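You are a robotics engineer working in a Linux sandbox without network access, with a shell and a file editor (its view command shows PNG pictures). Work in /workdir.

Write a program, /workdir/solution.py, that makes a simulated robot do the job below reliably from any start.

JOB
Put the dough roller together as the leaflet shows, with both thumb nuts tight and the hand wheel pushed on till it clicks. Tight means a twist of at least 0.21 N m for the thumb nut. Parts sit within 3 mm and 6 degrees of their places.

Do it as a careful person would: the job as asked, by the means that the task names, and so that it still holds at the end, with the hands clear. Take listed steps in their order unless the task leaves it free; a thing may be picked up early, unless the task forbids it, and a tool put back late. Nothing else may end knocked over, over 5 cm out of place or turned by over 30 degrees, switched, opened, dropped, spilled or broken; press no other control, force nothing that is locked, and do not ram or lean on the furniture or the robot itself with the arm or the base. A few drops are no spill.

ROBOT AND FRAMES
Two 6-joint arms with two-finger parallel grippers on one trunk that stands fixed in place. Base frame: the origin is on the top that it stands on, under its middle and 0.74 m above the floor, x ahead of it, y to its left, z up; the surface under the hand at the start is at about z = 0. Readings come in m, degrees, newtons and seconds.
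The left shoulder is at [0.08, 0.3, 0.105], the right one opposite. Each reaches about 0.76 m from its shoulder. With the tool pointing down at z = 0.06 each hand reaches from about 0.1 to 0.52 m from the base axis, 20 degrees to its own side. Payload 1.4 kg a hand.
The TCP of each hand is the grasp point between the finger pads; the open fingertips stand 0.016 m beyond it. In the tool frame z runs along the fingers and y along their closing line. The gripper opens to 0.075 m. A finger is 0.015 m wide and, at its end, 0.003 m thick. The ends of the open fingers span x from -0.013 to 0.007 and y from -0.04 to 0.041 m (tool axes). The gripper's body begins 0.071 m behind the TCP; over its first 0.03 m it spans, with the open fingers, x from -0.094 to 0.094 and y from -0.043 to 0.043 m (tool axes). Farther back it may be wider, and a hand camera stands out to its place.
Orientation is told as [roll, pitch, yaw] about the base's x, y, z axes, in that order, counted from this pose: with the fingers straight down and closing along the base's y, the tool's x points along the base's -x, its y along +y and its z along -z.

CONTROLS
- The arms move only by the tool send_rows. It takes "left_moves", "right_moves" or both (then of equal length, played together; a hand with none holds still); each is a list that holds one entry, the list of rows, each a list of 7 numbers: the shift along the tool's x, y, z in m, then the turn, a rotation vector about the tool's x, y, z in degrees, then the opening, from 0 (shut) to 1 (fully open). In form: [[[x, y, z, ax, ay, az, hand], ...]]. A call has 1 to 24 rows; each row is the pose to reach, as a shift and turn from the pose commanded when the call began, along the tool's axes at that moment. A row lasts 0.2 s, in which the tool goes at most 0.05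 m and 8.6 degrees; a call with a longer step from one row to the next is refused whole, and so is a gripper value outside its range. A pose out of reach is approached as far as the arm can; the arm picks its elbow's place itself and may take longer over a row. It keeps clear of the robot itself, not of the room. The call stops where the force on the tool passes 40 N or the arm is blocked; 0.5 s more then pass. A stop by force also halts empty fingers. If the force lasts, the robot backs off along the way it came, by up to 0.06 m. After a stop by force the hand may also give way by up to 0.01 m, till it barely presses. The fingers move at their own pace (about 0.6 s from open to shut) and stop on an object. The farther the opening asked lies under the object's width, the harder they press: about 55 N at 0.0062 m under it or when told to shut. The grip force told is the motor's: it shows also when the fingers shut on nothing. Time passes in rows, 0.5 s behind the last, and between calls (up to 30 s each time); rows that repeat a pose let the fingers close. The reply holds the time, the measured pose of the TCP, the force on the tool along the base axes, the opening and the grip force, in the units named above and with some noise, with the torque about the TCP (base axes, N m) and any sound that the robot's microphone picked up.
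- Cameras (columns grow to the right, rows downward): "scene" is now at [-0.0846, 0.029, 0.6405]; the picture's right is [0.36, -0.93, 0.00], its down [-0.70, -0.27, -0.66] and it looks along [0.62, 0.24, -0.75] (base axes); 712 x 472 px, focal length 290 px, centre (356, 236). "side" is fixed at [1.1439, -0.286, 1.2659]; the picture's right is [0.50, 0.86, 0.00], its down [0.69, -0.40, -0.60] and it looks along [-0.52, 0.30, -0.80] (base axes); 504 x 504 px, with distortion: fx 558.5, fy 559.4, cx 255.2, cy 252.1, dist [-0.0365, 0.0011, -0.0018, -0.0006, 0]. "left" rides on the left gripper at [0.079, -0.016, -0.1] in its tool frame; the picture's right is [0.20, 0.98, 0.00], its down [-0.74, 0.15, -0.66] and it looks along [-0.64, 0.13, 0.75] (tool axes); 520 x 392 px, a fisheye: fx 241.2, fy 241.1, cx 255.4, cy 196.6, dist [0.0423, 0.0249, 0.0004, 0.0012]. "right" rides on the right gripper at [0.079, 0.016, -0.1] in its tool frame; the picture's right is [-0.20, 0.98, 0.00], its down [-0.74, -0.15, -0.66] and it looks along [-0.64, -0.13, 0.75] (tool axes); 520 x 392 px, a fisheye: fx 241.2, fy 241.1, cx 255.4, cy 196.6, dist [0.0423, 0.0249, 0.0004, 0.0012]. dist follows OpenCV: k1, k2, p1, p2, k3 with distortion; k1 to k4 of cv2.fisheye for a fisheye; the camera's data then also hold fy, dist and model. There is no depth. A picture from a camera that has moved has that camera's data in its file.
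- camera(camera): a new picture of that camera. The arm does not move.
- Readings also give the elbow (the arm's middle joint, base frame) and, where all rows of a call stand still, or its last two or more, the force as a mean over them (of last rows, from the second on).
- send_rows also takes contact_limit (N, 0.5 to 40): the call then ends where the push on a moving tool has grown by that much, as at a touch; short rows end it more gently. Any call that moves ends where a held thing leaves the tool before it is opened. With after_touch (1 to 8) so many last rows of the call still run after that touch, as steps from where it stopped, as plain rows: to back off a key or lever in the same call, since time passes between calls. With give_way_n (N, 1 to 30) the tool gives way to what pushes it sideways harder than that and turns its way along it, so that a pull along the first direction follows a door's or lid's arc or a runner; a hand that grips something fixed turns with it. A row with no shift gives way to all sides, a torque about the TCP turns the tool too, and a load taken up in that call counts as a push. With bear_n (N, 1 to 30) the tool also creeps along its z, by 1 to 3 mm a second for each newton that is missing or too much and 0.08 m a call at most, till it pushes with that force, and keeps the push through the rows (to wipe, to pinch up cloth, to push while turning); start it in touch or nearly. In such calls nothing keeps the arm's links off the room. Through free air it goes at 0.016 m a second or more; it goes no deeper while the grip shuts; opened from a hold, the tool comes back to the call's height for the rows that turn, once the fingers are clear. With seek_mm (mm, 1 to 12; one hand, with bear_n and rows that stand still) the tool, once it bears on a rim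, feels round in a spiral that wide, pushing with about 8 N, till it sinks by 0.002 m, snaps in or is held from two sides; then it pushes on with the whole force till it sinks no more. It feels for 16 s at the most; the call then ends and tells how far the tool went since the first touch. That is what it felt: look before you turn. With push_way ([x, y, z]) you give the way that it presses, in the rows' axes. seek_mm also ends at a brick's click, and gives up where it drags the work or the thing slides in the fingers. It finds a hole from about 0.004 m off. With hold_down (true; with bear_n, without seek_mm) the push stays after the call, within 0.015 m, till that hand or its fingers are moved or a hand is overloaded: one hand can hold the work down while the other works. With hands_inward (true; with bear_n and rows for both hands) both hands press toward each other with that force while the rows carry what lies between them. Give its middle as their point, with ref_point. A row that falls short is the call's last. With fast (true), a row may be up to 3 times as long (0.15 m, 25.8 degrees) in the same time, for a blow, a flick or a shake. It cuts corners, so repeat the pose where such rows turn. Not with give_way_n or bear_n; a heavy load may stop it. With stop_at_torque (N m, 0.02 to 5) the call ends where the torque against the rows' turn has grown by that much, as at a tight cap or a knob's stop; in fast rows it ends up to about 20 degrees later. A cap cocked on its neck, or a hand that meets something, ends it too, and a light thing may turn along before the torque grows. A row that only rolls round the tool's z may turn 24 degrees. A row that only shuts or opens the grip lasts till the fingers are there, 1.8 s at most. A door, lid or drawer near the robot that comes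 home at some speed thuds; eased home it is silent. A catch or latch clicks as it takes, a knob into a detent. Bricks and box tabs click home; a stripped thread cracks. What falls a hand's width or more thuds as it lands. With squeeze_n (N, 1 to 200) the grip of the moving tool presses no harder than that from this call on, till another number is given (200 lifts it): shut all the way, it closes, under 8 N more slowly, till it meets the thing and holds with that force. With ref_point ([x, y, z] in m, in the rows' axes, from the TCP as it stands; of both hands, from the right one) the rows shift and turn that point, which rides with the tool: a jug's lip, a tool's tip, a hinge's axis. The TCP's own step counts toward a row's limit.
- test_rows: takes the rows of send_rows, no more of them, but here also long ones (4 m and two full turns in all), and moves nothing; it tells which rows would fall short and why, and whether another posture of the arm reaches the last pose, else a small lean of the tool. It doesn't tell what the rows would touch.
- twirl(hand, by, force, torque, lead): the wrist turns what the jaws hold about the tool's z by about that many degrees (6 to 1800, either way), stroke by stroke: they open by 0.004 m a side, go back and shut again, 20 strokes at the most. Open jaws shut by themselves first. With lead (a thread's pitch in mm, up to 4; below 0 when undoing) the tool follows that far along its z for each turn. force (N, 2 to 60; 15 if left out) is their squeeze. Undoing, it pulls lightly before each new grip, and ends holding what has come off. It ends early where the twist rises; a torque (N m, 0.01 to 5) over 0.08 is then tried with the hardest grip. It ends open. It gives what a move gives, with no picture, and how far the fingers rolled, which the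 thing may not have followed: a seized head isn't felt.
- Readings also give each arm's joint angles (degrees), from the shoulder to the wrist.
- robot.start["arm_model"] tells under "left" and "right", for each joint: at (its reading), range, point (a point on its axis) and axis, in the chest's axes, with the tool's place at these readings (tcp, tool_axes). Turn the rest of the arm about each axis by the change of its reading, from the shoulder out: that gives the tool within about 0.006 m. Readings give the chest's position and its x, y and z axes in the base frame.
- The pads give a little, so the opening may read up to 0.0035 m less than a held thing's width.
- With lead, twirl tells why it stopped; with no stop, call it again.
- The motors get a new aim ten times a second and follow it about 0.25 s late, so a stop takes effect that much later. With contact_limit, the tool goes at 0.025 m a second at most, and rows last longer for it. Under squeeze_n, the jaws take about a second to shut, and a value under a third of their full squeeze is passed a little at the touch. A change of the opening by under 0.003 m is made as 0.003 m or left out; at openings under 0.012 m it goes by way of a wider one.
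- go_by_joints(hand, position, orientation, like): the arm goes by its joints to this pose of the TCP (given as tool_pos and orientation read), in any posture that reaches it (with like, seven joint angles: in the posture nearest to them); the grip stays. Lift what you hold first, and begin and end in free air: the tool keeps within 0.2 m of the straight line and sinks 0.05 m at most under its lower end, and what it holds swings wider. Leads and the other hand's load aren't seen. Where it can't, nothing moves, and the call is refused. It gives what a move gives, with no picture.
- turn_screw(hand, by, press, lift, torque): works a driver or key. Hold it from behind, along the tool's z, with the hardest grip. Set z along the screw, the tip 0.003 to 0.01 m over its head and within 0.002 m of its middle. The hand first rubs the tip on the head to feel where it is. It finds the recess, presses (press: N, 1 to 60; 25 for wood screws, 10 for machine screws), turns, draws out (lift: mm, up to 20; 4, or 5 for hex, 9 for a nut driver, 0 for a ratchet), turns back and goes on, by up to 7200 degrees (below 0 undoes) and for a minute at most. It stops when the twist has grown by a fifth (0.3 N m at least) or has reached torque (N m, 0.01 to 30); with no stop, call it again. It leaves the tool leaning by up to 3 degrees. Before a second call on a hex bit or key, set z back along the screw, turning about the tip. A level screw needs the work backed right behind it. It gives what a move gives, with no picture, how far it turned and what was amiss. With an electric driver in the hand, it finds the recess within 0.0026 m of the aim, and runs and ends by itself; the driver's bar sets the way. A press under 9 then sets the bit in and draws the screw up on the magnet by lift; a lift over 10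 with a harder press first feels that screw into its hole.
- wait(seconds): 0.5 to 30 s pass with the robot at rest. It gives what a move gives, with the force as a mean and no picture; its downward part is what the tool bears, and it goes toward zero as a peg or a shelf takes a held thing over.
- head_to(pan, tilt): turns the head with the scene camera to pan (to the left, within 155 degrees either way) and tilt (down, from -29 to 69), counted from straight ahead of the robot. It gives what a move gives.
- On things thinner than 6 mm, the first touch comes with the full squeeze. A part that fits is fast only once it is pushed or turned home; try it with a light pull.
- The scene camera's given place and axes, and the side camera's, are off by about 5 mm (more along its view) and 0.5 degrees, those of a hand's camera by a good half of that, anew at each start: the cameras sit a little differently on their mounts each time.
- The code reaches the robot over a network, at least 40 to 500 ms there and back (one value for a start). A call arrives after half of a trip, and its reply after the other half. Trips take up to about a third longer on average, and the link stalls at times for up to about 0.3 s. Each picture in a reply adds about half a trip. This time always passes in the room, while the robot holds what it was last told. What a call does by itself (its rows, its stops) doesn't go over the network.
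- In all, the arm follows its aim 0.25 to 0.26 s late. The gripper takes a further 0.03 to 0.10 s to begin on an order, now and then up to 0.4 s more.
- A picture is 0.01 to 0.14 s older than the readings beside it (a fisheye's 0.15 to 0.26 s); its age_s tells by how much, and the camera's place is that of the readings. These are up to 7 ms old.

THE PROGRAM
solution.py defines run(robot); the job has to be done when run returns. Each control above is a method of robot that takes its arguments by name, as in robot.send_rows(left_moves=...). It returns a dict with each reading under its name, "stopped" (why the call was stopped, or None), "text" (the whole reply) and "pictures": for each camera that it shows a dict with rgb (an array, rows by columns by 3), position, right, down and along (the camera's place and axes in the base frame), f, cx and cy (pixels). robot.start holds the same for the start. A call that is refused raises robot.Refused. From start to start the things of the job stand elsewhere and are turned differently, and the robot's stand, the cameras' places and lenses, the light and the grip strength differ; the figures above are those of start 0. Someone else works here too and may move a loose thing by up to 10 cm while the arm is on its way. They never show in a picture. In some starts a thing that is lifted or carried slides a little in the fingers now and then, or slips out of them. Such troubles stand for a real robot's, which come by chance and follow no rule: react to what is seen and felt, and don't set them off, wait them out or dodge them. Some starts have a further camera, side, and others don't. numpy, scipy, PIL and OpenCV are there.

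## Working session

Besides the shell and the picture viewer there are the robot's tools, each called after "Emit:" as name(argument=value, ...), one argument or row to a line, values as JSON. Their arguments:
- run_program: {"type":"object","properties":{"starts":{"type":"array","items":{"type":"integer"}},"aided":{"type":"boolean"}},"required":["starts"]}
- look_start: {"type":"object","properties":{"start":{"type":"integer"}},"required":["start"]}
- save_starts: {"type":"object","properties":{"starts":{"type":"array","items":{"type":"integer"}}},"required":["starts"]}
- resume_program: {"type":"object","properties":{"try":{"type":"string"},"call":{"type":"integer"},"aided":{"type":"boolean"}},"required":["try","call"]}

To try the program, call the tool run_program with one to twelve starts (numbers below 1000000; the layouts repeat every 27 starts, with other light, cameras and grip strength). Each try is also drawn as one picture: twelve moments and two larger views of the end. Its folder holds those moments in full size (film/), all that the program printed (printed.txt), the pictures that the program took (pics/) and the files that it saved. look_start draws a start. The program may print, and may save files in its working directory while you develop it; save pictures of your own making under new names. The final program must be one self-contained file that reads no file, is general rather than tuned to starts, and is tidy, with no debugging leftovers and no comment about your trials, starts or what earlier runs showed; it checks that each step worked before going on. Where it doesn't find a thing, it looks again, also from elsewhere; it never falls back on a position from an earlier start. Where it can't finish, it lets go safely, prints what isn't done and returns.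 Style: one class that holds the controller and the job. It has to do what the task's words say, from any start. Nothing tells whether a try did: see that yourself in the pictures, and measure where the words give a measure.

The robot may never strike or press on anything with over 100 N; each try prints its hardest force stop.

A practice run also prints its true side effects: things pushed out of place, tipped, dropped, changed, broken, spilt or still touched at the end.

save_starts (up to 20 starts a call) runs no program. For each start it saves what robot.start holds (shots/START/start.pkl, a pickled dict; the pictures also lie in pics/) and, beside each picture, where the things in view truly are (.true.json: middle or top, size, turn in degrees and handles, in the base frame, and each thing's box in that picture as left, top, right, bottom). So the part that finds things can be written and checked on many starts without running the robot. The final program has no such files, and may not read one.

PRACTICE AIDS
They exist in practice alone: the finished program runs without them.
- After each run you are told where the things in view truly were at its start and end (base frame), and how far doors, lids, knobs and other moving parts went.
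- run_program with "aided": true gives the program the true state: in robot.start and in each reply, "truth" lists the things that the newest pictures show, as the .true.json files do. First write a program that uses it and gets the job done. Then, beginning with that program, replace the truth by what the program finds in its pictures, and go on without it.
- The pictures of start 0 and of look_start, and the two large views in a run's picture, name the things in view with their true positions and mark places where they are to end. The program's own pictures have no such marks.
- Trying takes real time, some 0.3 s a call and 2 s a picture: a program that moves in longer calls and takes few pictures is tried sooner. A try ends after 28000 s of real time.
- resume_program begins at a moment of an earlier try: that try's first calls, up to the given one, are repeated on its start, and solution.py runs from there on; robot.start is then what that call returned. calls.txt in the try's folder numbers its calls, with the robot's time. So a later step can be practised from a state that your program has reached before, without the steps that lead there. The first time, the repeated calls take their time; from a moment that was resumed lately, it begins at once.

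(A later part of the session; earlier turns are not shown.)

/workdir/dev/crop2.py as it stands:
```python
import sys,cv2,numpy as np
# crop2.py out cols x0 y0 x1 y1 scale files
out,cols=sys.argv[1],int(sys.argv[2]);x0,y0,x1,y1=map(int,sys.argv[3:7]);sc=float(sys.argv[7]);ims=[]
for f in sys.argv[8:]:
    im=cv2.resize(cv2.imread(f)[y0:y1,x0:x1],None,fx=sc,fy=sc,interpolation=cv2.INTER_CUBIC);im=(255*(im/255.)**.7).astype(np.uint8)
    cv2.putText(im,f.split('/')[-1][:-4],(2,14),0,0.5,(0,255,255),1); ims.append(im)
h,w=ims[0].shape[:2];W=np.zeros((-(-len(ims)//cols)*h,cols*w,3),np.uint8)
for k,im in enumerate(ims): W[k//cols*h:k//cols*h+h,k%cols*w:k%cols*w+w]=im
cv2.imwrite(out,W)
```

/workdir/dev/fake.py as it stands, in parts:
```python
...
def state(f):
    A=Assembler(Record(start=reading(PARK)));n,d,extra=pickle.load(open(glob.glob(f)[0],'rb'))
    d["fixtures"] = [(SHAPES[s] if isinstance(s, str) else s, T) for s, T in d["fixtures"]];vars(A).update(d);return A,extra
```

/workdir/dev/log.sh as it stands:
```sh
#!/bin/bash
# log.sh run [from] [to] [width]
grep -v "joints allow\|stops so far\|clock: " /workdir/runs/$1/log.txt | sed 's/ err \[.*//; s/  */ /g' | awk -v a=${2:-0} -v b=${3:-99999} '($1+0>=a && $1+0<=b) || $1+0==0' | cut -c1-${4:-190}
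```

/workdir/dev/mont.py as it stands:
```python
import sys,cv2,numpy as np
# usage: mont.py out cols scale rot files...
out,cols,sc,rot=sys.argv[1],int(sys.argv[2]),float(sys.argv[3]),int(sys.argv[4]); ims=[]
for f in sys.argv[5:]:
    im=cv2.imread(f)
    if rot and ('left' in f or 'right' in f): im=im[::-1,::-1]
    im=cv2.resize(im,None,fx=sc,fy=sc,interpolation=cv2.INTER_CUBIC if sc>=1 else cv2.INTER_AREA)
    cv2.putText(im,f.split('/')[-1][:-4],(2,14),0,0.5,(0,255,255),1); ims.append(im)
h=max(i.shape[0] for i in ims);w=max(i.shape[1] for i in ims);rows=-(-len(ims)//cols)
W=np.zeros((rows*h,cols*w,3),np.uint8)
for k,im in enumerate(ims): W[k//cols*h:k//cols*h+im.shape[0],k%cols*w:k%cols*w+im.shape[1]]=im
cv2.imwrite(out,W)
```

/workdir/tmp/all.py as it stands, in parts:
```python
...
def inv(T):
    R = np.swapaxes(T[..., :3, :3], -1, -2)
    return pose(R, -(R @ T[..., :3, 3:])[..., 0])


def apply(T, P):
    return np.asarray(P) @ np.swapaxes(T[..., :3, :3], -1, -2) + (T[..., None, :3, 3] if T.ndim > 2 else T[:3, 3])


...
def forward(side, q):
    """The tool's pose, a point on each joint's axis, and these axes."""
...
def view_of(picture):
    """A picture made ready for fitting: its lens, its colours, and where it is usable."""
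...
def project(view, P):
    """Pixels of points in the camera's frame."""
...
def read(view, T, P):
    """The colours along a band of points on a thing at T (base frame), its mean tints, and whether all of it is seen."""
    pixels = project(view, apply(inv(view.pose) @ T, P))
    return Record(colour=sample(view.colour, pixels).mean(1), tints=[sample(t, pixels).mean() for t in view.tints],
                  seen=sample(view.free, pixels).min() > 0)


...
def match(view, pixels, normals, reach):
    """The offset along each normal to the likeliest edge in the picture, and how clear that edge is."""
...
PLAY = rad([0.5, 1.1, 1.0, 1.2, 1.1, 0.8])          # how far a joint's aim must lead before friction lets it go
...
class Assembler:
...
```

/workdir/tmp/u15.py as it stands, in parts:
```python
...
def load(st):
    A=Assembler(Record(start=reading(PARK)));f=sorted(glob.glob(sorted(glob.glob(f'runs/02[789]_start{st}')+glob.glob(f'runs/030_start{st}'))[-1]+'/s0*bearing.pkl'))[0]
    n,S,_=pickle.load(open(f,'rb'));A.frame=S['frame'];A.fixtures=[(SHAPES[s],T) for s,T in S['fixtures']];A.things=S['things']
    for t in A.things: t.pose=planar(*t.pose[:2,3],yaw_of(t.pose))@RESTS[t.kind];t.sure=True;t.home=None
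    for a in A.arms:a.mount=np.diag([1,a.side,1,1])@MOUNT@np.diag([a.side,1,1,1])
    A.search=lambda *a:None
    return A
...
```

View /workdir/tmp/m.png

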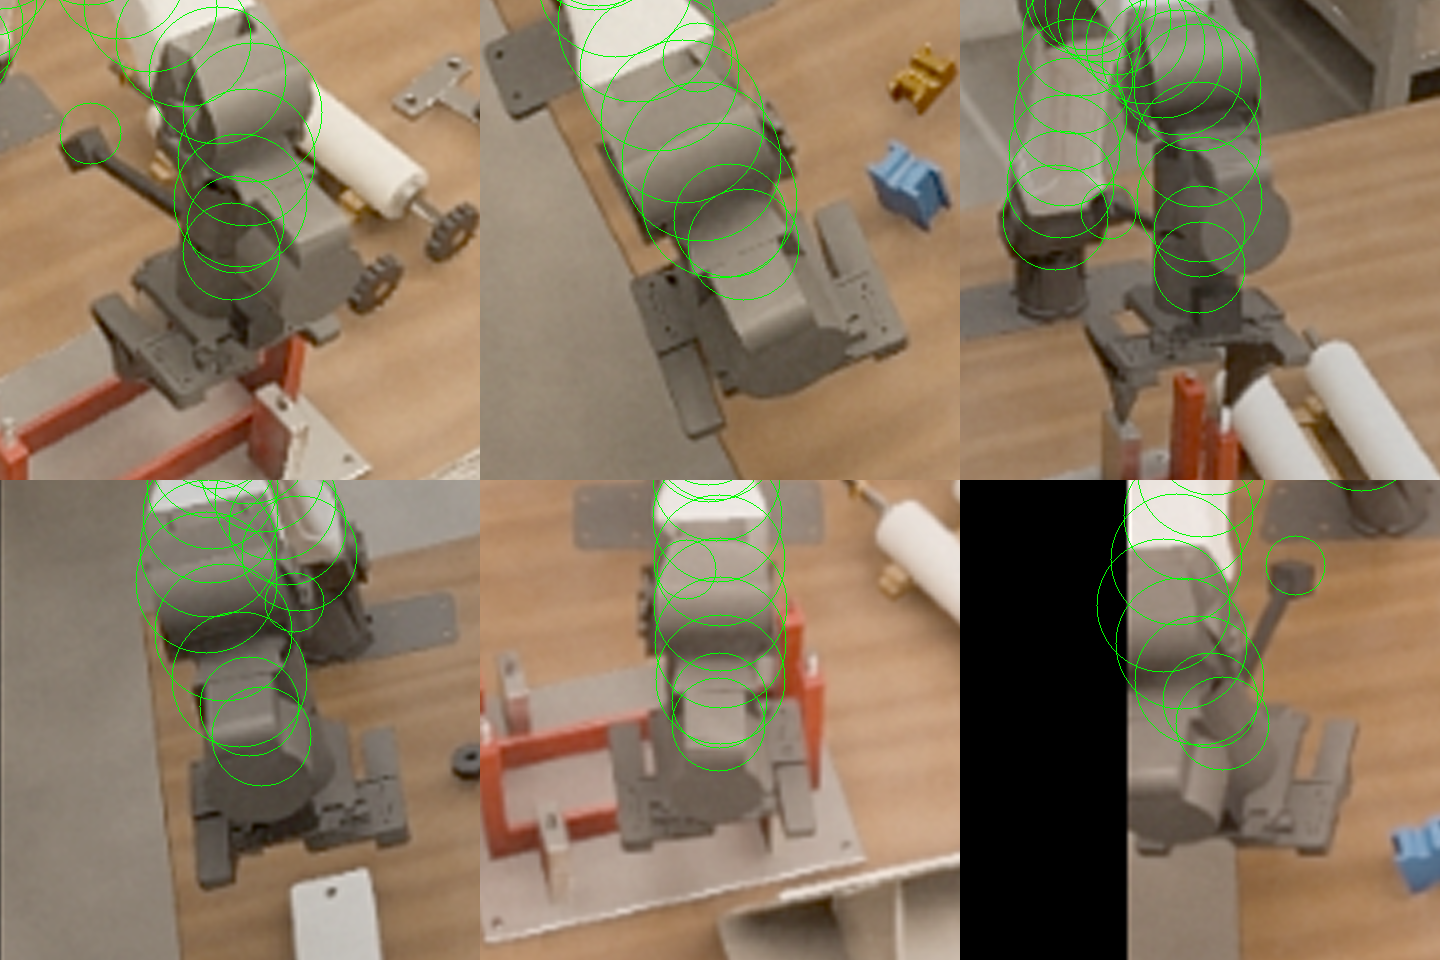

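```bash
cd /workdir && cat > tmp/w1.py <<'E'
exec(open('/workdir/dev/fake.py').read())
import sys
ims=[]
for st,cam,k in ((0,'side',0),(0,'side',1),(5,'side',1),(0,'scene',0),(3,'scene',0),(3,'side',0)):
    d=pickle.load(open(f'/workdir/shots/{st}/start.pkl','rb'))
    A=Assembler(Record(start=d))
    v=view_of(d['pictures'][cam])
    for arm in A.arms[k:k+1]:
        T,pts,ax=forward(arm.side,arm.q)
        c=project(v,apply(inv(v.pose),pts[4][None]))[0]
        S=4;M=np.float32([[S,0,240-S*c[0]],[0,S,200-S*c[1]]])
        im=cv2.warpAffine(np.uint8(255*(v.rgb/255.)**.6),M,(480,480),flags=cv2.INTER_CUBIC)
        a=np.linspace(0,6.28,60)[:,None]
        for dd,col in ((0,(255,255,0)),(.08,(0,255,0)),(.1,(255,0,255))):
            P=pts[4]+dd*ax[4]+.03*(np.cos(a)*ax[3]+np.sin(a)*np.cross(ax[3],ax[4]))
            for p in project(v,apply(inv(v.pose),P)): cv2.circle(im,tuple(np.int32(M@[*p,1])),1,col,-1)
        for P in (apply(T,[[.089,-.018*arm.side,-.112]]),pts[3][None]):
            for p in project(v,apply(inv(v.pose),P)): cv2.circle(im,tuple(np.int32(M@[*p,1])),4,(0,255,255),-1)
        ims.append(im);print(ax[4])
cv2.imwrite('tmp/m.png',np.vstack([np.hstack(ims[:3]),np.hstack(ims[3:6])])[...,::-1])
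E
python3 tmp/w1.py
```

```text
[ 0.9999 -0.0122 -0.0101]
[ 0.9999  0.0088 -0.0119]
[0.9999 0.0108 0.0004]
[ 0.9999 -0.0122 -0.0101]
[ 0.9731 -0.018   0.2296]
[ 0.9731 -0.018   0.2296]
```

View /workdir/tmp/m.png

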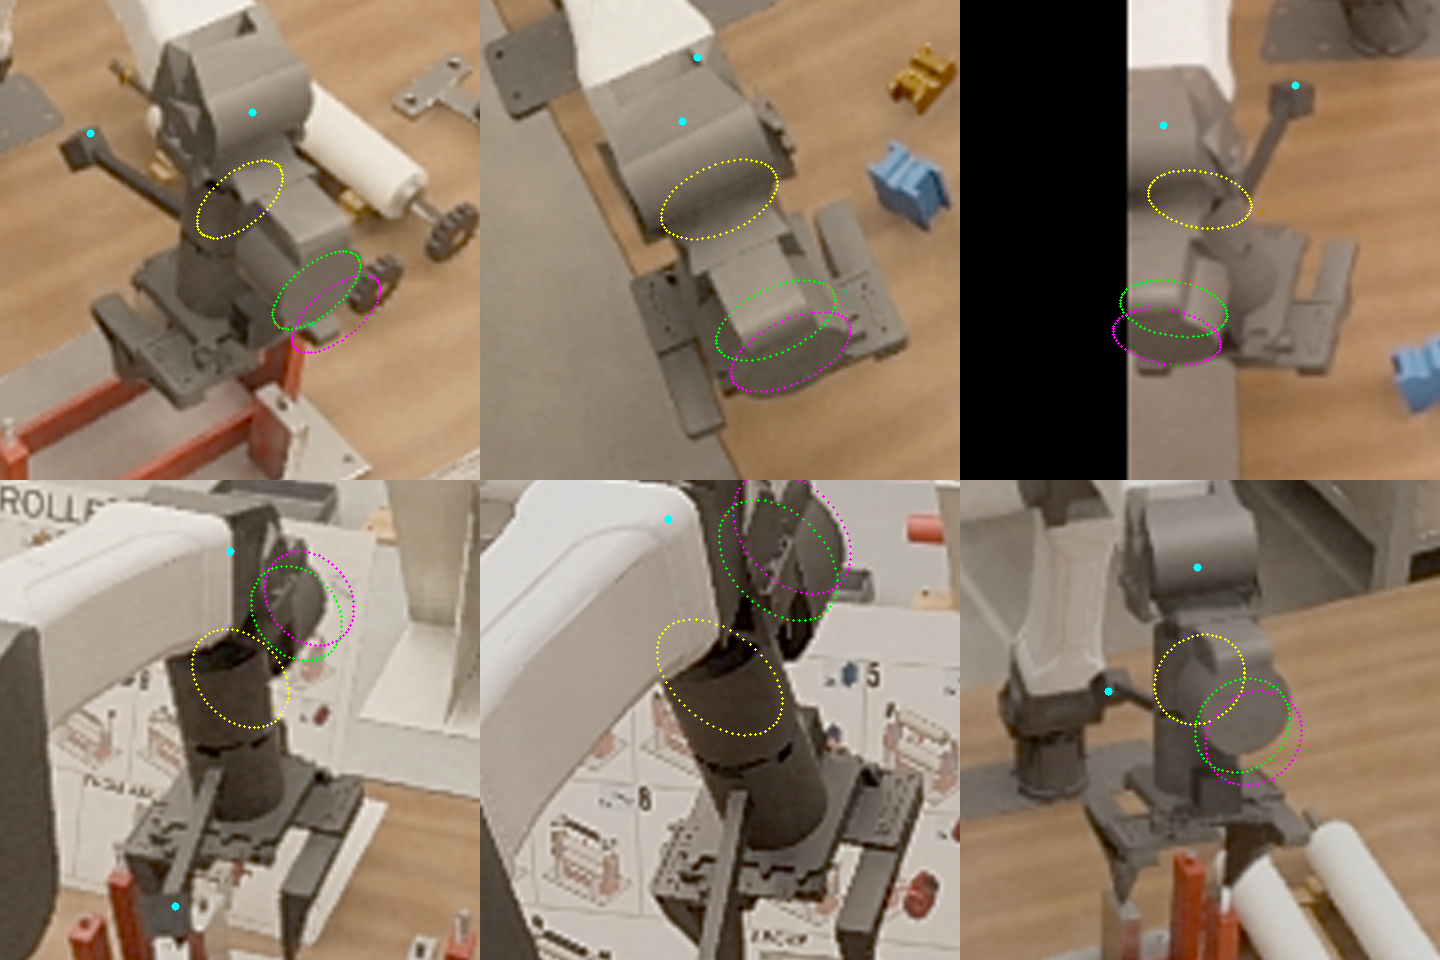

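```bash
cd /workdir && cat > tmp/w2.py <<'E'
exec(open('/workdir/dev/fake.py').read())
np.set_printoptions(precision=2)
for st in (30,32,33,36,37,38,42,43,44,45,53):
    A,_=state(f'runs/031_start{st}/s*_end.pkl')
    for arm in A.arms: print(st,arm.name[0],'half/PLAY',(arm.lead[1]-arm.lead[0])/2/PLAY,'mid',np.degrees(arm.lead.mean(0)),'err',np.degrees(arm.error[:6]).round(1))
E
python3 tmp/w2.py; dev/log.sh 031_start32 170 240 140 | grep -v "sight\|held"
```

```text
30 l half/PLAY [0.7  0.97 1.21 0.63 0.99 0.83] mid [-0.12  0.09 -0.   -0.12  0.04  0.01] err [-0.9 -0.5  0.2 -1.5 -0.6  0.3]
30 r half/PLAY [0.7  1.32 1.29 0.81 0.59 0.93] mid [ 0.3   0.55 -1.07  0.4   0.04 -0.12] err [ 1.3  0.1  0.7  0.9 -1.9 -2.5]
32 l half/PLAY [1.09 1.28 0.92 1.11 1.12 1.51] mid [ 0.17 -0.09  0.01 -0.19  0.06  0.27] err [-0.1  0.1 -0.3 -1.7  1.1 -5.1]
32 r half/PLAY [1.24 1.23 1.3  1.25 1.04 1.46] mid [ 0.02 -0.32 -0.26  0.5   0.29 -0.91] err [-0.2  0.6 -0.1  2.  -0.   0.9]
33 l half/PLAY [1.21 1.43 1.19 1.07 1.17 1.16] mid [-0.01 -0.15 -0.2   0.01  0.01 -0.08] err [-0.7  0.3  0.1  1.4  2.7 -1.6]
33 r half/PLAY [0.81 1.21 1.   1.06 0.92 1.11] mid [ 0.1  -0.34 -0.09 -0.36 -0.09  0.02] err [ 0.4  0.3 -0.2 -0.1  0.3 -2.6]
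36 l half/PLAY [0.85 1.28 1.37 1.12 0.89 0.97] mid [ 0.01 -0.05 -0.32  0.39  0.07  0.06] err [ 0.4  0.1 -0.3 -0.9  0.8  0.1]
36 r half/PLAY [0.8  1.19 1.08 1.17 0.96 1.09] mid [ 0.01 -0.51 -0.21  0.14 -0.03  0.19] err [ 1.   0.7 -0.3  2.3 -1.6  0.4]
37 l half/PLAY [0.85 1.51 1.07 1.3  1.05 1.03] mid [-0.11 -0.23  0.22  0.14 -0.17  0.11] err [ 1.   0.8 -0.4  2.5 -3.2  0.3]
37 r half/PLAY [0.8  1.26 1.27 1.35 1.27 1.32] mid [ 0.   -0.35 -0.08  0.44  0.06 -0.62] err [ 0.1  0.2  0.1 -1.3  0.3 -3.6]
38 l half/PLAY [1.44 1.15 1.35 1.14 1.13 1.1 ] mid [ 0.13 -0.19 -0.07 -0.64 -0.03  0.37] err [ 0.6  0.5 -0.5 -0.3 -1.6  4.3]
38 r half/PLAY [0.99 1.21 1.01 0.88 1.1  0.93] mid [-0.44 -0.29 -0.38  0.68  0.37 -0.66] err [-0.2  1.1 -0.1  4.8 -0.1 -4. ]
42 l half/PLAY [1.2  1.23 1.07 1.23 1.2  1.32] mid [-0.01 -0.04 -0.18 -0.34  0.03 -0.  ] err [ 0.5  0.8 -0.4  2.2 -2.9  1.4]
42 r half/PLAY [0.79 1.36 1.1  1.05 0.92 1.13] mid [ 0.08 -0.38 -0.25  0.29 -0.08 -0.14] err [-0.1  0.2 -0.1 -0.2 -0.3  0.8]
43 l half/PLAY [0.86 1.72 1.42 1.26 1.08 1.29] mid [-0.11 -0.27  0.18  0.11 -0.04  0.02] err [ 0.1  0.6 -0.4  0.8 -0.7  0.1]
43 r half/PLAY [0.95 1.41 1.04 0.91 0.97 1.29] mid [-0.02 -0.22 -0.12  0.09  0.16 -0.14] err [-0.7  0.6 -0.2  2.   1.  -1.3]
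44 l half/PLAY [0.86 1.38 1.1  1.16 1.25 1.34] mid [-0.07 -0.41 -0.31  0.41 -0.04 -0.14] err [ 0.3  0.1  0.   0.3 -0.2 -0.6]
44 r half/PLAY [1.11 1.2  1.01 0.93 1.1  0.85] mid [ 0.02 -0.22  0.09 -0.43  0.06  0.32] err [ 1.1 -0.4  0.5 -0.2 -3.2 -4.5]
45 l half/PLAY [1.17 1.33 1.06 1.27 1.07 1.16] mid [-0.04 -0.11 -0.16  0.36 -0.05  0.18] err [ 0.6  0.2 -0.4 -2.7 -1.6 -1.1]
45 r half/PLAY [0.89 1.35 1.2  1.23 0.97 1.18] mid [ 0.02 -0.18 -0.39 -0.23  0.03  0.23] err [ 0.5  1.  -0.5  4.1 -1.2 -1.2]
53 l half/PLAY [1.04 1.13 0.94 1.36 0.92 0.94] mid [-0.04 -0.11 -0.36  0.17 -0.02  0.07] err [-0.5  0.6 -0.2  2.2  2.2  4.3]
53 r half/PLAY [1.32 1.09 1.46 1.3  1.03 1.45] mid [ 0.52 -0.91 -0.63 -0.94 -0.63  0.76] err [-0.1  0.8  0.1  1.7  2.   1. ]
 170 known wheel(416,-74) plate(173,-67) plate(522,151) beari(320,13) beari(319,-65) nut(277,-188) nut(378,65) bridg(153,766) upper(130,568)
 170 chose merit -2.1 reach 0.0 in 0.8 s
 170 pick right block at [ 406.34 -225.84 -0.49] yaw -68 merit -2.07 z [ 0.17 0. -0.98] up [ 0.01 -0.01 1. ] stop (array([0.16, 0.14]), arra
 170 route right 1 to [ 11. 18. 91. 67. -10. 77.]
 173 confirm True block True [ 404.51 -224.38 -0.69] up [ 0.01 -0.02 1. ]
 176 trim True [-4.31 7.18 -3.95 -1.65 0.45 1.19] -> [-1.53 7.51 -1.21 -0.77 -0.37 0.95]
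 179 trim True [-3.67 7.25 -1.85 -0.43 0.2 1.36] -> [-2.47 8.63 -0.81 -0.38 -0.21 1.43]
 180 picked False F [ 1. 1. -1.] w 41.1
 180 chose merit -2.2 reach -0.0 in 0.7 s
 180 pick right block at [ 404.51 -224.38 -0.69] yaw -68 merit -2.16 z [ 0. 0. -1.] up [ 0.01 -0.02 1. ] stop (array([0.16, 0.14]), array([0
 180 route right 1 to [ 21. 18. 93. 69. -0. -92.]
 183 confirm True block True [ 405.89 -225.34 -0.75] up [ 0. -0.01 1. ]
 186 trim True [ 0.03 7.58 0.74 -0.52 -0.44 1.15] -> [-1.18 10.51 0.53 -0.15 -0.28 1.53]
 189 trim True [-3.43 9.37 -2.53 -0.17 0.58 1.53] -> [-0.9 7.44 0. -0.87 -0.37 1.37]
 190 picked False F [-0. 1. 0.] w 41.1
 190 chose merit -2.3 reach -0.2 in 0.6 s
 190 pick right block at [543.41 -30.39 -0.13] yaw -95 merit -2.33 z [-0.64 0. -0.77] up [0.01 0. 1. ] stop (array([0.2 , 0.02]), array([0.,
 190 route right 1 to [ 22. 55. 35. 66. 35. -57.]
 191 route right 1 to [ 22. 55. 35. 66. 35. -57.]
 193 confirm True block True [541.73 -29.52 -1.06] up [-0. -0. 1.]
 196 trim True [-3.25 10.49 6.58 -0.39 -1.26 1.3 ] -> [-9.79 10.15 -2.72 -0.4 0.02 1.72]
 199 trim True [-9.69 9.54 -3.24 -0.36 0.62 1.64] -> [ -6.71 8.12 -11.92 -0.99 0.56 1.1 ]
 200 picked False F [-1. 0. 0.] w 41.1
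 200 chose merit -2.5 reach -0.2 in 0.7 s
 200 pick right block at [ 405.89 -225.34 -0.75] yaw -68 merit -2.54 z [-0.42 0. -0.91] up [ 0. -0.01 1. ] stop (array([0.16, 0.06]), array(
 200 route right 1 to [ 7. 22. 87. 77. 24. -108.]
 202 confirm True block True [ 403.86 -222.29 -0.95] up [-0.01 -0.01 1. ]
 205 trim True [ 0.25 6.33 2.43 -0.71 -0.7 1.2 ] -> [ 1.41 8.65 2.4 -0.12 -0.83 0.91]
 208 trim True [-0.57 9.59 2.77 0.49 -0.67 1.25] -> [-1.13 9.18 1.61 -0.02 -0.3 0.92]
 209 picked False F [-1. 1. 0.] w 41.1
 209 chose merit -2.9 reach -0.2 in 0.8 s
 209 pick right block at [ 403.86 -222.29 -0.95] yaw -67 merit -2.88 z [-0.17 0. -0.98] up [-0.01 -0.01 1. ] stop (array([0.2 , 0.06]), arra
 209 route right 1 to [ 1. 24. 87. 72. 10. 68.]
 212 confirm True block True [ 402.22 -222.6 -0.91] up [ 0. -0.03 1. ]
 215 trim True [-1.65 8.23 2.01 0.12 0.02 1.47] -> [-1.86 8.44 1.82 0.17 0.15 1.18]
 218 trim True [-1.45 5.12 0.6 -0.85 -0.49 1.69] -> [-0.9 7.91 1.49 -0.33 -0.48 1.34]
 219 picked False F [0. 1. 0.] w 41.1
 219 chose merit -3.1 reach -1.0 in 0.8 s
 219 pick right block at [ 402.22 -222.6 -0.91] yaw -68 merit -3.09 z [ 0. 0.34 -0.94] up [ 0. -0.03 1. ] stop (array([0.16, 0.14]), array([
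 219 route right 1 to [ 13. 11. 100. 48. 3. -10.]
 221 confirm True block True [ 404.64 -223.78 -1.04] up [ 0. -0. 1.]
 224 trim True [-2.34 7.22 -1.26 -0.98 0.2 1.74] -> [-4.29 7.96 -1.02 -1.18 0.45 2.01]
 227 trim True [-17.84 3.72 -12.04 -1.67 4.03 1.68] -> [-0.42 9.51 1.47 -0.51 -1.23 1.61]
 228 picked False F [-3. 1. -1.] w 57.1
 228 chose merit -3.1 reach -1.1 in 0.8 s
 228 pick right block at [541.73 -29.52 -1.06] yaw -95 merit -3.12 z [ 0. 0.5 -0.87] up [-0. -0. 1.] stop (array([0.16, 0.14]), array([0., 0
 228 route right 1 to [ 33. 50. 42. 61. -18. 34.]
 230 confirm True block True [547.79 -29.28 -0.35] up [0. 0.01 1. ]
 233 trim True [-1.76 8.79 -1.49 -0.43 -0.52 1.41] -> [-4.25 9.02 -3.37 -0.17 0.17 1.34]
 236 trim True [-4.3 7.46 -2.62 -0.62 -0.24 0.8 ] -> [-5.56 9.87 -2.75 -0.19 0.06 1.15]
 237 picked False F [-5. -3. -2.] w 57.1
 237 chose merit -3.2 reach -0.9 in 0.8 s
 237 pick right block at [ 404.64 -223.78 -1.04] yaw -68 merit -3.16 z [ 0.42 -0. -0.91] up [ 0. -0. 1.] stop (array([0.16, 0.06]), array([0
 237 route right 2 to [ 32. 20. 97. 65. -24. -80.]
 239 confirm False block True [ 404.64 -223.78 -1.04] up [ 0. -0. 1.]
 239 picked False F [-1. -0. -2.] w 41.1
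 239 HUNT block [ 404.64 -223.78 -1.04]
 239 look_at block [ 404.64 -223.78 0. ]
 239 route right 1 to [ 23. 34. 67. 73. -25. -9.]
```

```bash
cd /workdir && dev/log.sh 031_start32 935 960 170; python3 dev/mont.py tmp/m.png 2 0.65 0 $(ls runs/031_start32/o09[45]*.jpg | tail -4)
```

```text
 0 sight left frame q 0.77 n 1078 [-0.16 -0.38 0.03 -0.05 -0.02 0.01]
 937 trim True [ 3.21 -1.25 -8.18 -1. -1.59 0.03] -> [-1.64 0.61 -0.66 -1.63 -2.68 -0.11]
 938 held q 0.91 n 224 [ 0.11 0. -0.01 0.21 -0.06 0.03]
 938 sight left built q 0.80 n 442 [-0.01 0. -0.01 0. 0. -0. ]
 941 trim True [-2.97 0.49 -0.24 -1.7 -2.28 -0.18] -> [-0.15 1.05 -0.68 -0.48 -3.04 0.49]
 942 held q 0.86 n 213 [ 0.04 0.03 0.08 0.16 -0.06 0.04]
 942 sight left built q 0.80 n 365 [ 0. 0. 0. -0. -0. 0.]
 945 trim True [ 0.27 1.59 -0.5 -0.54 -3.02 0.66] -> [-0.51 -0.92 0.04 -1.3 -2.92 -0.19]
 946 held q 0.88 n 219 [-0.76 0.04 0.15 -0.27 0.2 -0.06]
 946 sight left built q 0.83 n 444 [-0.01 -0. -0. 0. 0. -0. ]
 949 trim True [-0.98 -2.05 0.51 -1.06 -3.02 -0.26] -> [ 2.02 -0.16 -4.96 -0.18 -2.2 -0.01]
 949 let_down from [-1.62 0.11 22.17 -0.06 0.43 0.01]
 951 held q 0.85 n 208 [ 0.93 -0.05 -0.35 -0.13 1.06 0.11]
 951 sight left built q 0.79 n 367 [-0. -0. -0. 0. 0. -0.]
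 951 let_down True at [-1.21 0.35 2.33 0.01 6.28 -0.19] F [0. 0. 2.] w 53.7
 951 let_go
 954 STOPPED send_rows stopped in row 5 (left hand): the force on the tool passed its limit at 49 N (the readings are from after the stop); the commanded pose is now the 
 957 put True
 958 sight left built q 0.75 n 365 [-0.01 0.01 0.01 -0. 0. -0. ]
 958 inspect plate q [0.92 0.93 0.3 ] n 258 [-0.34 0.2 -3.58 0.24 -0.68 -0.11]
 958 check True
 958 ===== wheel [ 0. -147. 70.] clock 2603.2 real 4871
 958 chose merit -1.1 reach -0.0 in 0.1 s
 958 pick left wheel at [416.38 -74.11 52. ] yaw 3 merit -1.09 z [ 0.77 0. -0.64] up [0. 0. 1.] stop None
 958 route left 5 to [-59. 33. 74. 48. 42. -46.]
```

View /workdir/tmp/m.png

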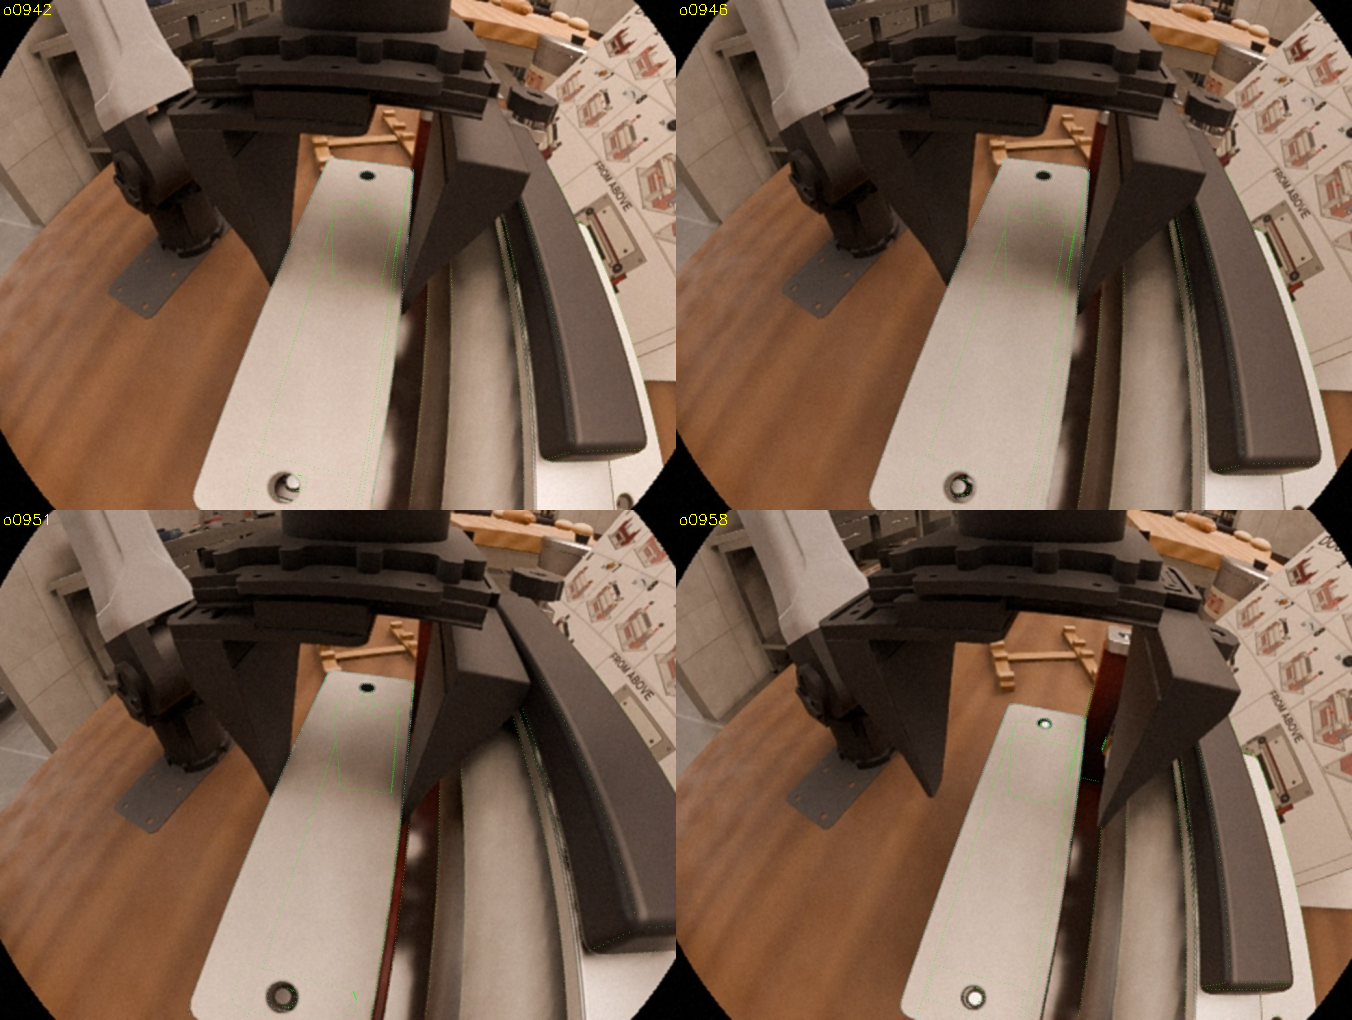

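```bash
cd /workdir && for s in 33 37 42 43 44 53; do echo "== $s"; dev/log.sh 031_start$s 0 9999 130 | grep "=====\|let_down False\|put False" | grep -B1 "False" | grep -v "^--"; done
```

```text
== 33
 314 ===== nut [ 28.2 116. 146.2] clock 845.9 real 1780
 340 let_down False at [ 6.23 0.1 6.54 -0.19 0.36 0.72] F [-1. 0. -4.] w 30.2
 350 let_down False at [5.39 0.39 6.89 0.02 0.11 0.74] F [-0. 0. -2.] w 30.2
== 37
 141 ===== block [ 0. -116. 70.] clock 361.2 real 753
 170 let_down False at [ 1.04 0.52 72.49 1.16 -1.46 -0.16] F [-4. -5. -4.] w 24.7
 303 ===== nut [ 28.2 116. 146.2] clock 760.0 real 1621
 320 let_down False at [ 4.37 0.03 8.24 0.09 -2.97 -0.03] F [-0. 0. -1.] w 30.2
 334 let_down False at [ 4.5 -0.01 8.22 0.11 -3. -0.25] F [ 0. -0. -1.] w 30.2
 346 let_down False at [ 5.07 -0.74 8.3 0.39 -3.18 -0.04] F [-0. -0. -2.] w 30.2
 534 ===== nut [ 28.2 -116. 146.2] clock 1287.5 real 2682
 558 let_down False at [ 2.27 -1.5 16.49 -0.56 -1.83 0.23] F [-1. -0. 1.] w 30.2
 571 let_down False at [ 3.14 -2.41 16.83 -1.27 -1.59 0.31] F [ 2. -4. 3.] w 30.2
 585 let_down False at [ 3.13 -1.83 16.58 -0.99 -1.92 0.37] F [-1. 1. 0.] w 30.2
 602 let_down False at [ 3.88 -3.26 16.53 -0.89 -1.74 0.24] F [ 1. -3. 3.] w 30.2
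 615 let_down False at [ 3.7 -2.48 16.5 -0.6 -2.11 0.44] F [ 1. -3. 3.] w 30.2
 624 put False
 839 ===== plate [-67.9 0. 77.8] clock 2029.3 real 4271
 868 let_down False at [-0.42 5.37 14.92 0.84 -1.36 0.08] F [-1. -2. -2.] w 53.6
== 42
 269 ===== nut [ 28.2 116. 146.2] clock 558.9 real 1255
 287 let_down False at [ 8.01 -0.33 6.07 -0.01 -0.1 -0.19] F [4. 1. 2.] w 29.9
 304 let_down False at [ 4.6 0.31 7.04 -0.14 0.14 -0.01] F [ 2. -0. -1.] w 29.9
== 43
 302 ===== bridge [ 0. 0. 138.1] clock 722.0 real 1532
 345 let_down False at [-1.09 0.09 8. 0.14 -0.1 -0. ] F [-4. 1. -5.] w 22.0
 368 ===== nut [ 28.2 116. 146.2] clock 870.6 real 1847
 396 let_down False at [ 5.61 -1.79 8.43 -0.37 -3.12 0.19] F [-0. 1. -2.] w 30.7
 407 let_down False at [ 4.79 -2.05 8.28 -0.12 -2.94 0.21] F [ 1. -0. 0.] w 30.7
== 44
 320 ===== nut [ 28.2 116. 146.2] clock 703.7 real 1488
 343 let_down False at [ 4.03 -0.68 5.86 -0.12 -1.7 0.2 ] F [-1. 0. -2.] w 30.8
 774 ===== wheel [ 0. -147. 70.] clock 1685.5 real 3444
 802 let_down False at [ -5.91 -14.55 -2.78 -1.98 0.11 -0.45] F [-2. -1. -3.] w 15.8
== 53
 312 ===== nut [ 28.2 116. 146.2] clock 832.3 real 1744
 332 let_down False at [ 4. -0.62 6.35 -0.58 0.32 0.53] F [-2. 2. 0.] w 30.4
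```

```bash
cd /workdir && cat > tmp/w3.py <<'E'
import glob,re,sys,collections,numpy as np
T=collections.defaultdict(list);C=collections.defaultdict(list)
for f in sorted(glob.glob(f'/workdir/runs/{sys.argv[1]}_start*/log.txt')):
    rows=[]
    for l in open(f):
        m=re.match(r'\s*(\d+)\s+(=====|END) (.*?)(\[.*\])? clock ([\d.]+)',l)
        if m: rows.append((int(m[1]),m[3].strip()+re.sub(' +',' ',m[4] or ''),float(m[5])))
    if len(rows)<15: continue
    for a,b in zip(rows,rows[1:]): T[a[1]].append(round(b[2]-a[2]));C[a[1]].append(b[0]-a[0])
for k in T: print(k[:28].ljust(28),T[k],int(np.median(C[k])))
E
python3 tmp/w3.py 031
```

```text
bearing[ 0. 116. 50.]        [95, 98, 74, 98, 100, 62, 118, 68, 91, 126] 33
bearing[ 0. -116. 50.]       [101, 87, 61, 66, 100, 48, 125, 55, 53, 155] 31
drive roller[ 0. 0. 70.]     [164, 69, 56, 46, 45, 46, 52, 51, 60, 47] 25
block[ 0. 116. 70.]          [651, 131, 136, 96, 72, 71, 96, 106, 67, 99] 38
block[ 0. -116. 70.]         [214, 136, 84, 129, 104, 63, 64, 45, 58, 60] 33
upper roller[ 0. 0. 117.3]   [67, 52, 57, 53, 48, 51, 66, 52, 56, 60] 25
cap[ 0. 116. 117.3]          [97, 97, 108, 94, 84, 66, 73, 131, 86, 97] 33
cap[ 0. -116. 117.3]         [60, 69, 55, 60, 44, 46, 95, 77, 49, 62] 25
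bridge[ 0. 0. 138.1]         [88, 69, 71, 63, 69, 76, 149, 70, 105, 71] 32
nut[ 28.2 116. 146.2]        [412, 537, 402, 528, 346, 389, 449, 368, 414, 405] 176
nut[ 28.2 -116. 146.2]       [402, 508, 430, 658, 390, 337, 531, 410, 450, 506] 190
plate[67.9 0. 77.8]          [64, 67, 49, 84, 38, 57, 88, 105, 64, 140] 29
plate[-67.9 0. 77.8]         [133, 127, 115, 129, 71, 103, 82, 99, 146, 125] 45
wheel[ 0. -147. 70.]         [135, 121, 107, 138, 148, 107, 104, 180, 142, 216] 53
```

```bash
cd /workdir && dev/log.sh 031_start42 276 312 150; dev/log.sh 031_start37 540 572 150; python3 dev/mont.py tmp/m.png 2 0.65 0 runs/031_start42/o0279.jpg runs/031_start42/o0287.jpg runs/031_start37/o0552.jpg runs/031_start37/o0558.jpg 2>&1 | tail -1; ls runs/031_start42/o02[78]* runs/031_start37/o05[45]*
```

```text
 0 sight left frame q 0.85 n 1703 [ 0.3 -0.26 -0.29 -0.03 -0.02 0.05]
 277 picked True F [ 2. -1. 0.] w 29.9
 277 put_in
 277 route left 2 to [ 2. 8. 79. 55. -1. 4.]
 280 held q 0.66 n 37 [-1.77 0.53 -2.38 -0.23 0.22 0.02]
 280 sight left built q 0.77 n 417 [ 0. -0. -0.01 -0. 0. -0. ]
 282 held q 0.65 n 37 [ 0.33 0.05 -0.44 -0.03 -0.02 0.01]
 282 sight left built q 0.81 n 460 [-0. -0. -0.01 -0. -0. 0. ]
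 282 trim False [-0.25 -0.45 -1.57 -0.05 -0.36 0.13] -> [-0.25 -0.45 -1.57 -0.05 -0.36 0.13]
 282 let_down from [-0.64 0.4 22.56 0.09 -0.51 -0.13]
 284 held q 0.67 n 38 [ 0.37 0.08 -0.46 -0.12 0.11 0.07]
 284 sight left built q 0.82 n 651 [-0. 0.01 -0.01 -0. -0. 0. ]
 284 wiggle from [ 4.31 0.85 13.82 0.13 0.85 -0.22] F [-0. 0. 4.] w 29.9
 287 held q 0.67 n 38 [ 0.38 0.08 -0.56 -0.03 1.48 -0. ]
 287 sight left built q 0.79 n 667 [ 0. -0. 0. 0. 0. -0.]
 287 let_down False at [ 8.01 -0.33 6.07 -0.01 -0.1 -0.19] F [4. 1. 2.] w 29.9
 289 held q 0.68 n 39 [ 0.82 0.37 -0.95 -0.16 0.21 0.02]
 289 sight left built q 0.81 n 762 [ 0. 0. -0. -0. 0. -0.]
 292 trim True [-0.93 -0.83 -8.04 -0.17 -0.32 -0.17] -> [ 0.05 -0.23 -1.44 0.33 -1.54 -0.13]
 293 held q 0.72 n 42 [ 0.62 0.06 -0.81 0.11 0.16 -0.13]
 293 sight left built q 0.82 n 720 [ 0. 0. 0. -0. 0. 0.]
 295 trim True [ 1.06 -0.05 -1.7 0.45 -1.65 -0.1 ] -> [ 0.17 -0.29 -2.27 0.38 -1.44 -0.16]
 296 held q 0.72 n 43 [ 0.37 0.02 -0.48 0.1 0.07 -0.1 ]
 296 sight left built q 0.81 n 722 [ 0. 0. 0. -0. 0. 0.]
 298 trim True [ 0.91 -0.07 -2.45 0.54 -1.49 -0.11] -> [ 0.24 0.05 1.12 0.6 -1.99 -0.05]
 299 held q 0.71 n 42 [ 0.04 -0.03 -0.12 0.03 -0.09 -0.02]
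 299 sight left built q 0.78 n 746 [-0. -0. 0. 0. 0. -0.]
 299 trim False [ 0.36 -0.17 1.3 0.61 -1.85 -0.09] -> [ 0.36 -0.17 1.3 0.61 -1.85 -0.09]
 299 let_down from [-2.75 0.23 19.7 -0.57 0.97 0.1 ]
 301 held q 0.71 n 43 [ 0.07 -0.06 -0.11 0.03 -0.05 -0.02]
 301 sight left built q 0.76 n 618 [-0.01 0. -0.01 -0. -0. 0. ]
 301 wiggle from [ 1.35 0.39 15.05 -0.61 1.76 0.16] F [-3. -1. 2.] w 29.9
 304 held q 0.73 n 43 [ 0.6 -0.05 -0.6 -0.05 1.45 0.05]
 304 sight left built q 0.79 n 602 [ 0. -0. 0. 0. -0. 0.]
 304 let_down False at [ 4.6 0.31 7.04 -0.14 0.14 -0.01] F [ 2. -0. -1.] w 29.9
 306 held q 0.73 n 44 [ 0.28 0. -0.33 -0.01 0.07 0. ]
 306 sight left built q 0.77 n 676 [ 0. -0. 0.01 0. 0. -0. ]
 309 trim True [-3.51 -0.49 13.8 0.16 -1.09 0.02] -> [-3.25 -0.29 12.7 0.17 -0.99 0.02]
 310 held q 0.72 n 43 [ 0.12 -0.08 -0.18 -0.01 -0.02 0.02]
 310 sight left built q 0.78 n 718 [-0. -0. 0.01 0. 0. 0. ]
 0 sight left frame q 0.82 n 1298 [ 0.27 -0.4 0.77 -0.03 -0.05 0.06]
 542 trim True [-0.87 2.62 -3.97 0.07 0.43 0.15] -> [-0.09 0.88 -2.79 -0.39 0.17 -0.54]
 544 picked True F [ 7. -3. 0.] w 30.4
 544 put_in
 544 route left 3 to [-47. 15. 78. 44. 40. -36.]
 546 held q 0.83 n 49 [-5.04 -0.53 -2.96 0.17 -0.9 0.04]
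 546 sight left built q 0.81 n 283 [-0.01 -0.01 -0.01 -0. 0. -0. ]
 548 held q 0.88 n 51 [ 0. -0.07 -0.04 -0.04 0.08 0.1 ]
 548 sight left built q 0.77 n 672 [ 0.01 -0. 0. -0. -0. -0. ]
 549 trim True [ 3.09 0.66 -0.18 -0.07 -0.14 0.29] -> [ 0.59 0.54 -0.79 -0.3 0.55 -0.15]
 550 held q 0.87 n 51 [ 0.16 -0.03 -0.21 -0.01 -0.02 0.03]
 550 sight left built q 0.73 n 735 [-0. -0. -0. 0. -0. -0.]
 552 trim True [ 0.83 0.28 -0.84 -0.28 0.54 -0.12] -> [ 0.36 -0.04 -0.94 0.05 0.68 -0.87]
 553 held q 0.88 n 51 [ 0.12 0.02 -0.11 -0.02 0.06 0.03]
 553 sight left built q 0.71 n 819 [-0. 0. -0. 0. -0. 0.]
 553 trim False [ 0.19 -0.2 -0.88 -0.02 0.69 -0.79] -> [ 0.19 -0.2 -0.88 -0.02 0.69 -0.79]
 553 let_down from [-0.75 0.77 21.88 -0.54 -1.23 0.79]
 555 held q 0.90 n 53 [-0.13 0.03 0.13 -0.04 0.06 0.04]
 555 sight left built q 0.63 n 562 [-0. 0.01 -0.01 0. -0. 0. ]
 555 wiggle from [ 1.09 -0.29 16.64 0.13 -0.92 0.83] F [-1. 2. 1.] w 30.2
 558 held q 0.81 n 33 [-0.09 0.07 -0.27 -0.07 0.1 0.06]
 558 sight left built q 0.71 n 446 [ 0.01 -0. 0.01 -0. 0. -0. ]
 558 let_down False at [ 2.27 -1.5 16.49 -0.56 -1.83 0.23] F [-1. -0. 1.] w 30.2
 560 held q 0.81 n 33 [ 0. 0.01 -0.06 -0.11 -0.02 0.16]
 560 sight left built q 0.74 n 608 [ 0. 0.01 -0. 0. -0. -0. ]
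 563 trim True [-0.33 1.22 -2.12 -0.58 -0.59 0.36] -> [ 0.54 -0.07 1.1 -0.54 -0.91 -0.91]
 564 held q 0.85 n 35 [ 0.15 -0.07 -0.15 0.03 0.02 -0.01]
 564 sight left built q 0.66 n 570 [-0. -0.02 0. -0. 0. -0. ]
 565 trim True [ 1.22 -0.81 2.29 -0.59 -1.02 -0.95] -> [-0.42 0.36 0.7 -0.64 -0.61 -0.62]
 566 held q 0.85 n 34 [ 0.06 0.18 -0.12 -0.13 -0.02 0.09]
 566 sight left built q 0.73 n 763 [ 0. 0. 0. -0. -0. 0.]
 566 trim False [-0.36 0.26 0.82 -0.79 -0.61 -0.63] -> [-0.36 0.26 0.82 -0.79 -0.61 -0.63]
 566 let_down from [-1.69 0.23 20.18 0.23 0.06 0.63]
 568 held q 0.86 n 35 [-0.11 -0.09 0.05 0.05 -0.17 -0.03]
 568 sight left built q 0.69 n 510 [-0. 0.01 -0.01 0. 0. 0. ]
 568 wiggle from [ 2.11 -1.65 16.66 0.71 -0.21 0.8 ] F [-1. 0. 2.] w 30.2
 571 held q 0.81 n 33 [ 0.05 -0.07 -0.07 0.08 0.09 -0.08]
 571 sight left built q 0.71 n 441 [ 0. -0. 0. -0. 0. -0.]
 571 let_down False at [ 3.14 -2.41 16.83 -1.27 -1.59 0.31] F [ 2. -4. 3.] w 30.2

runs/031_start37/o0546.jpg
runs/031_start37/o0548.jpg
runs/031_start37/o0550.jpg
runs/031_start37/o0553.jpg
runs/031_start37/o0555.jpg
runs/031_start37/o0558.jpg
runs/031_start42/o0271.jpg
runs/031_start42/o0280.jpg
runs/031_start42/o0282.jpg
runs/031_start42/o0284.jpg
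runs/031_start42/o0287.jpg
runs/031_start42/o0289.jpg
```

```bash
cd /workdir && python3 dev/crop2.py tmp/m.png 2 330 250 790 620 1.5 runs/031_start42/o0282.jpg runs/031_start42/o0287.jpg runs/031_start37/o0553.jpg runs/031_start37/o0555.jpg; python3 dev/mont.py tmp/m2.png 2 0.65 0 runs/031_start42/o0282.jpg runs/031_start37/o0553.jpg
```

```text
(no output)
```

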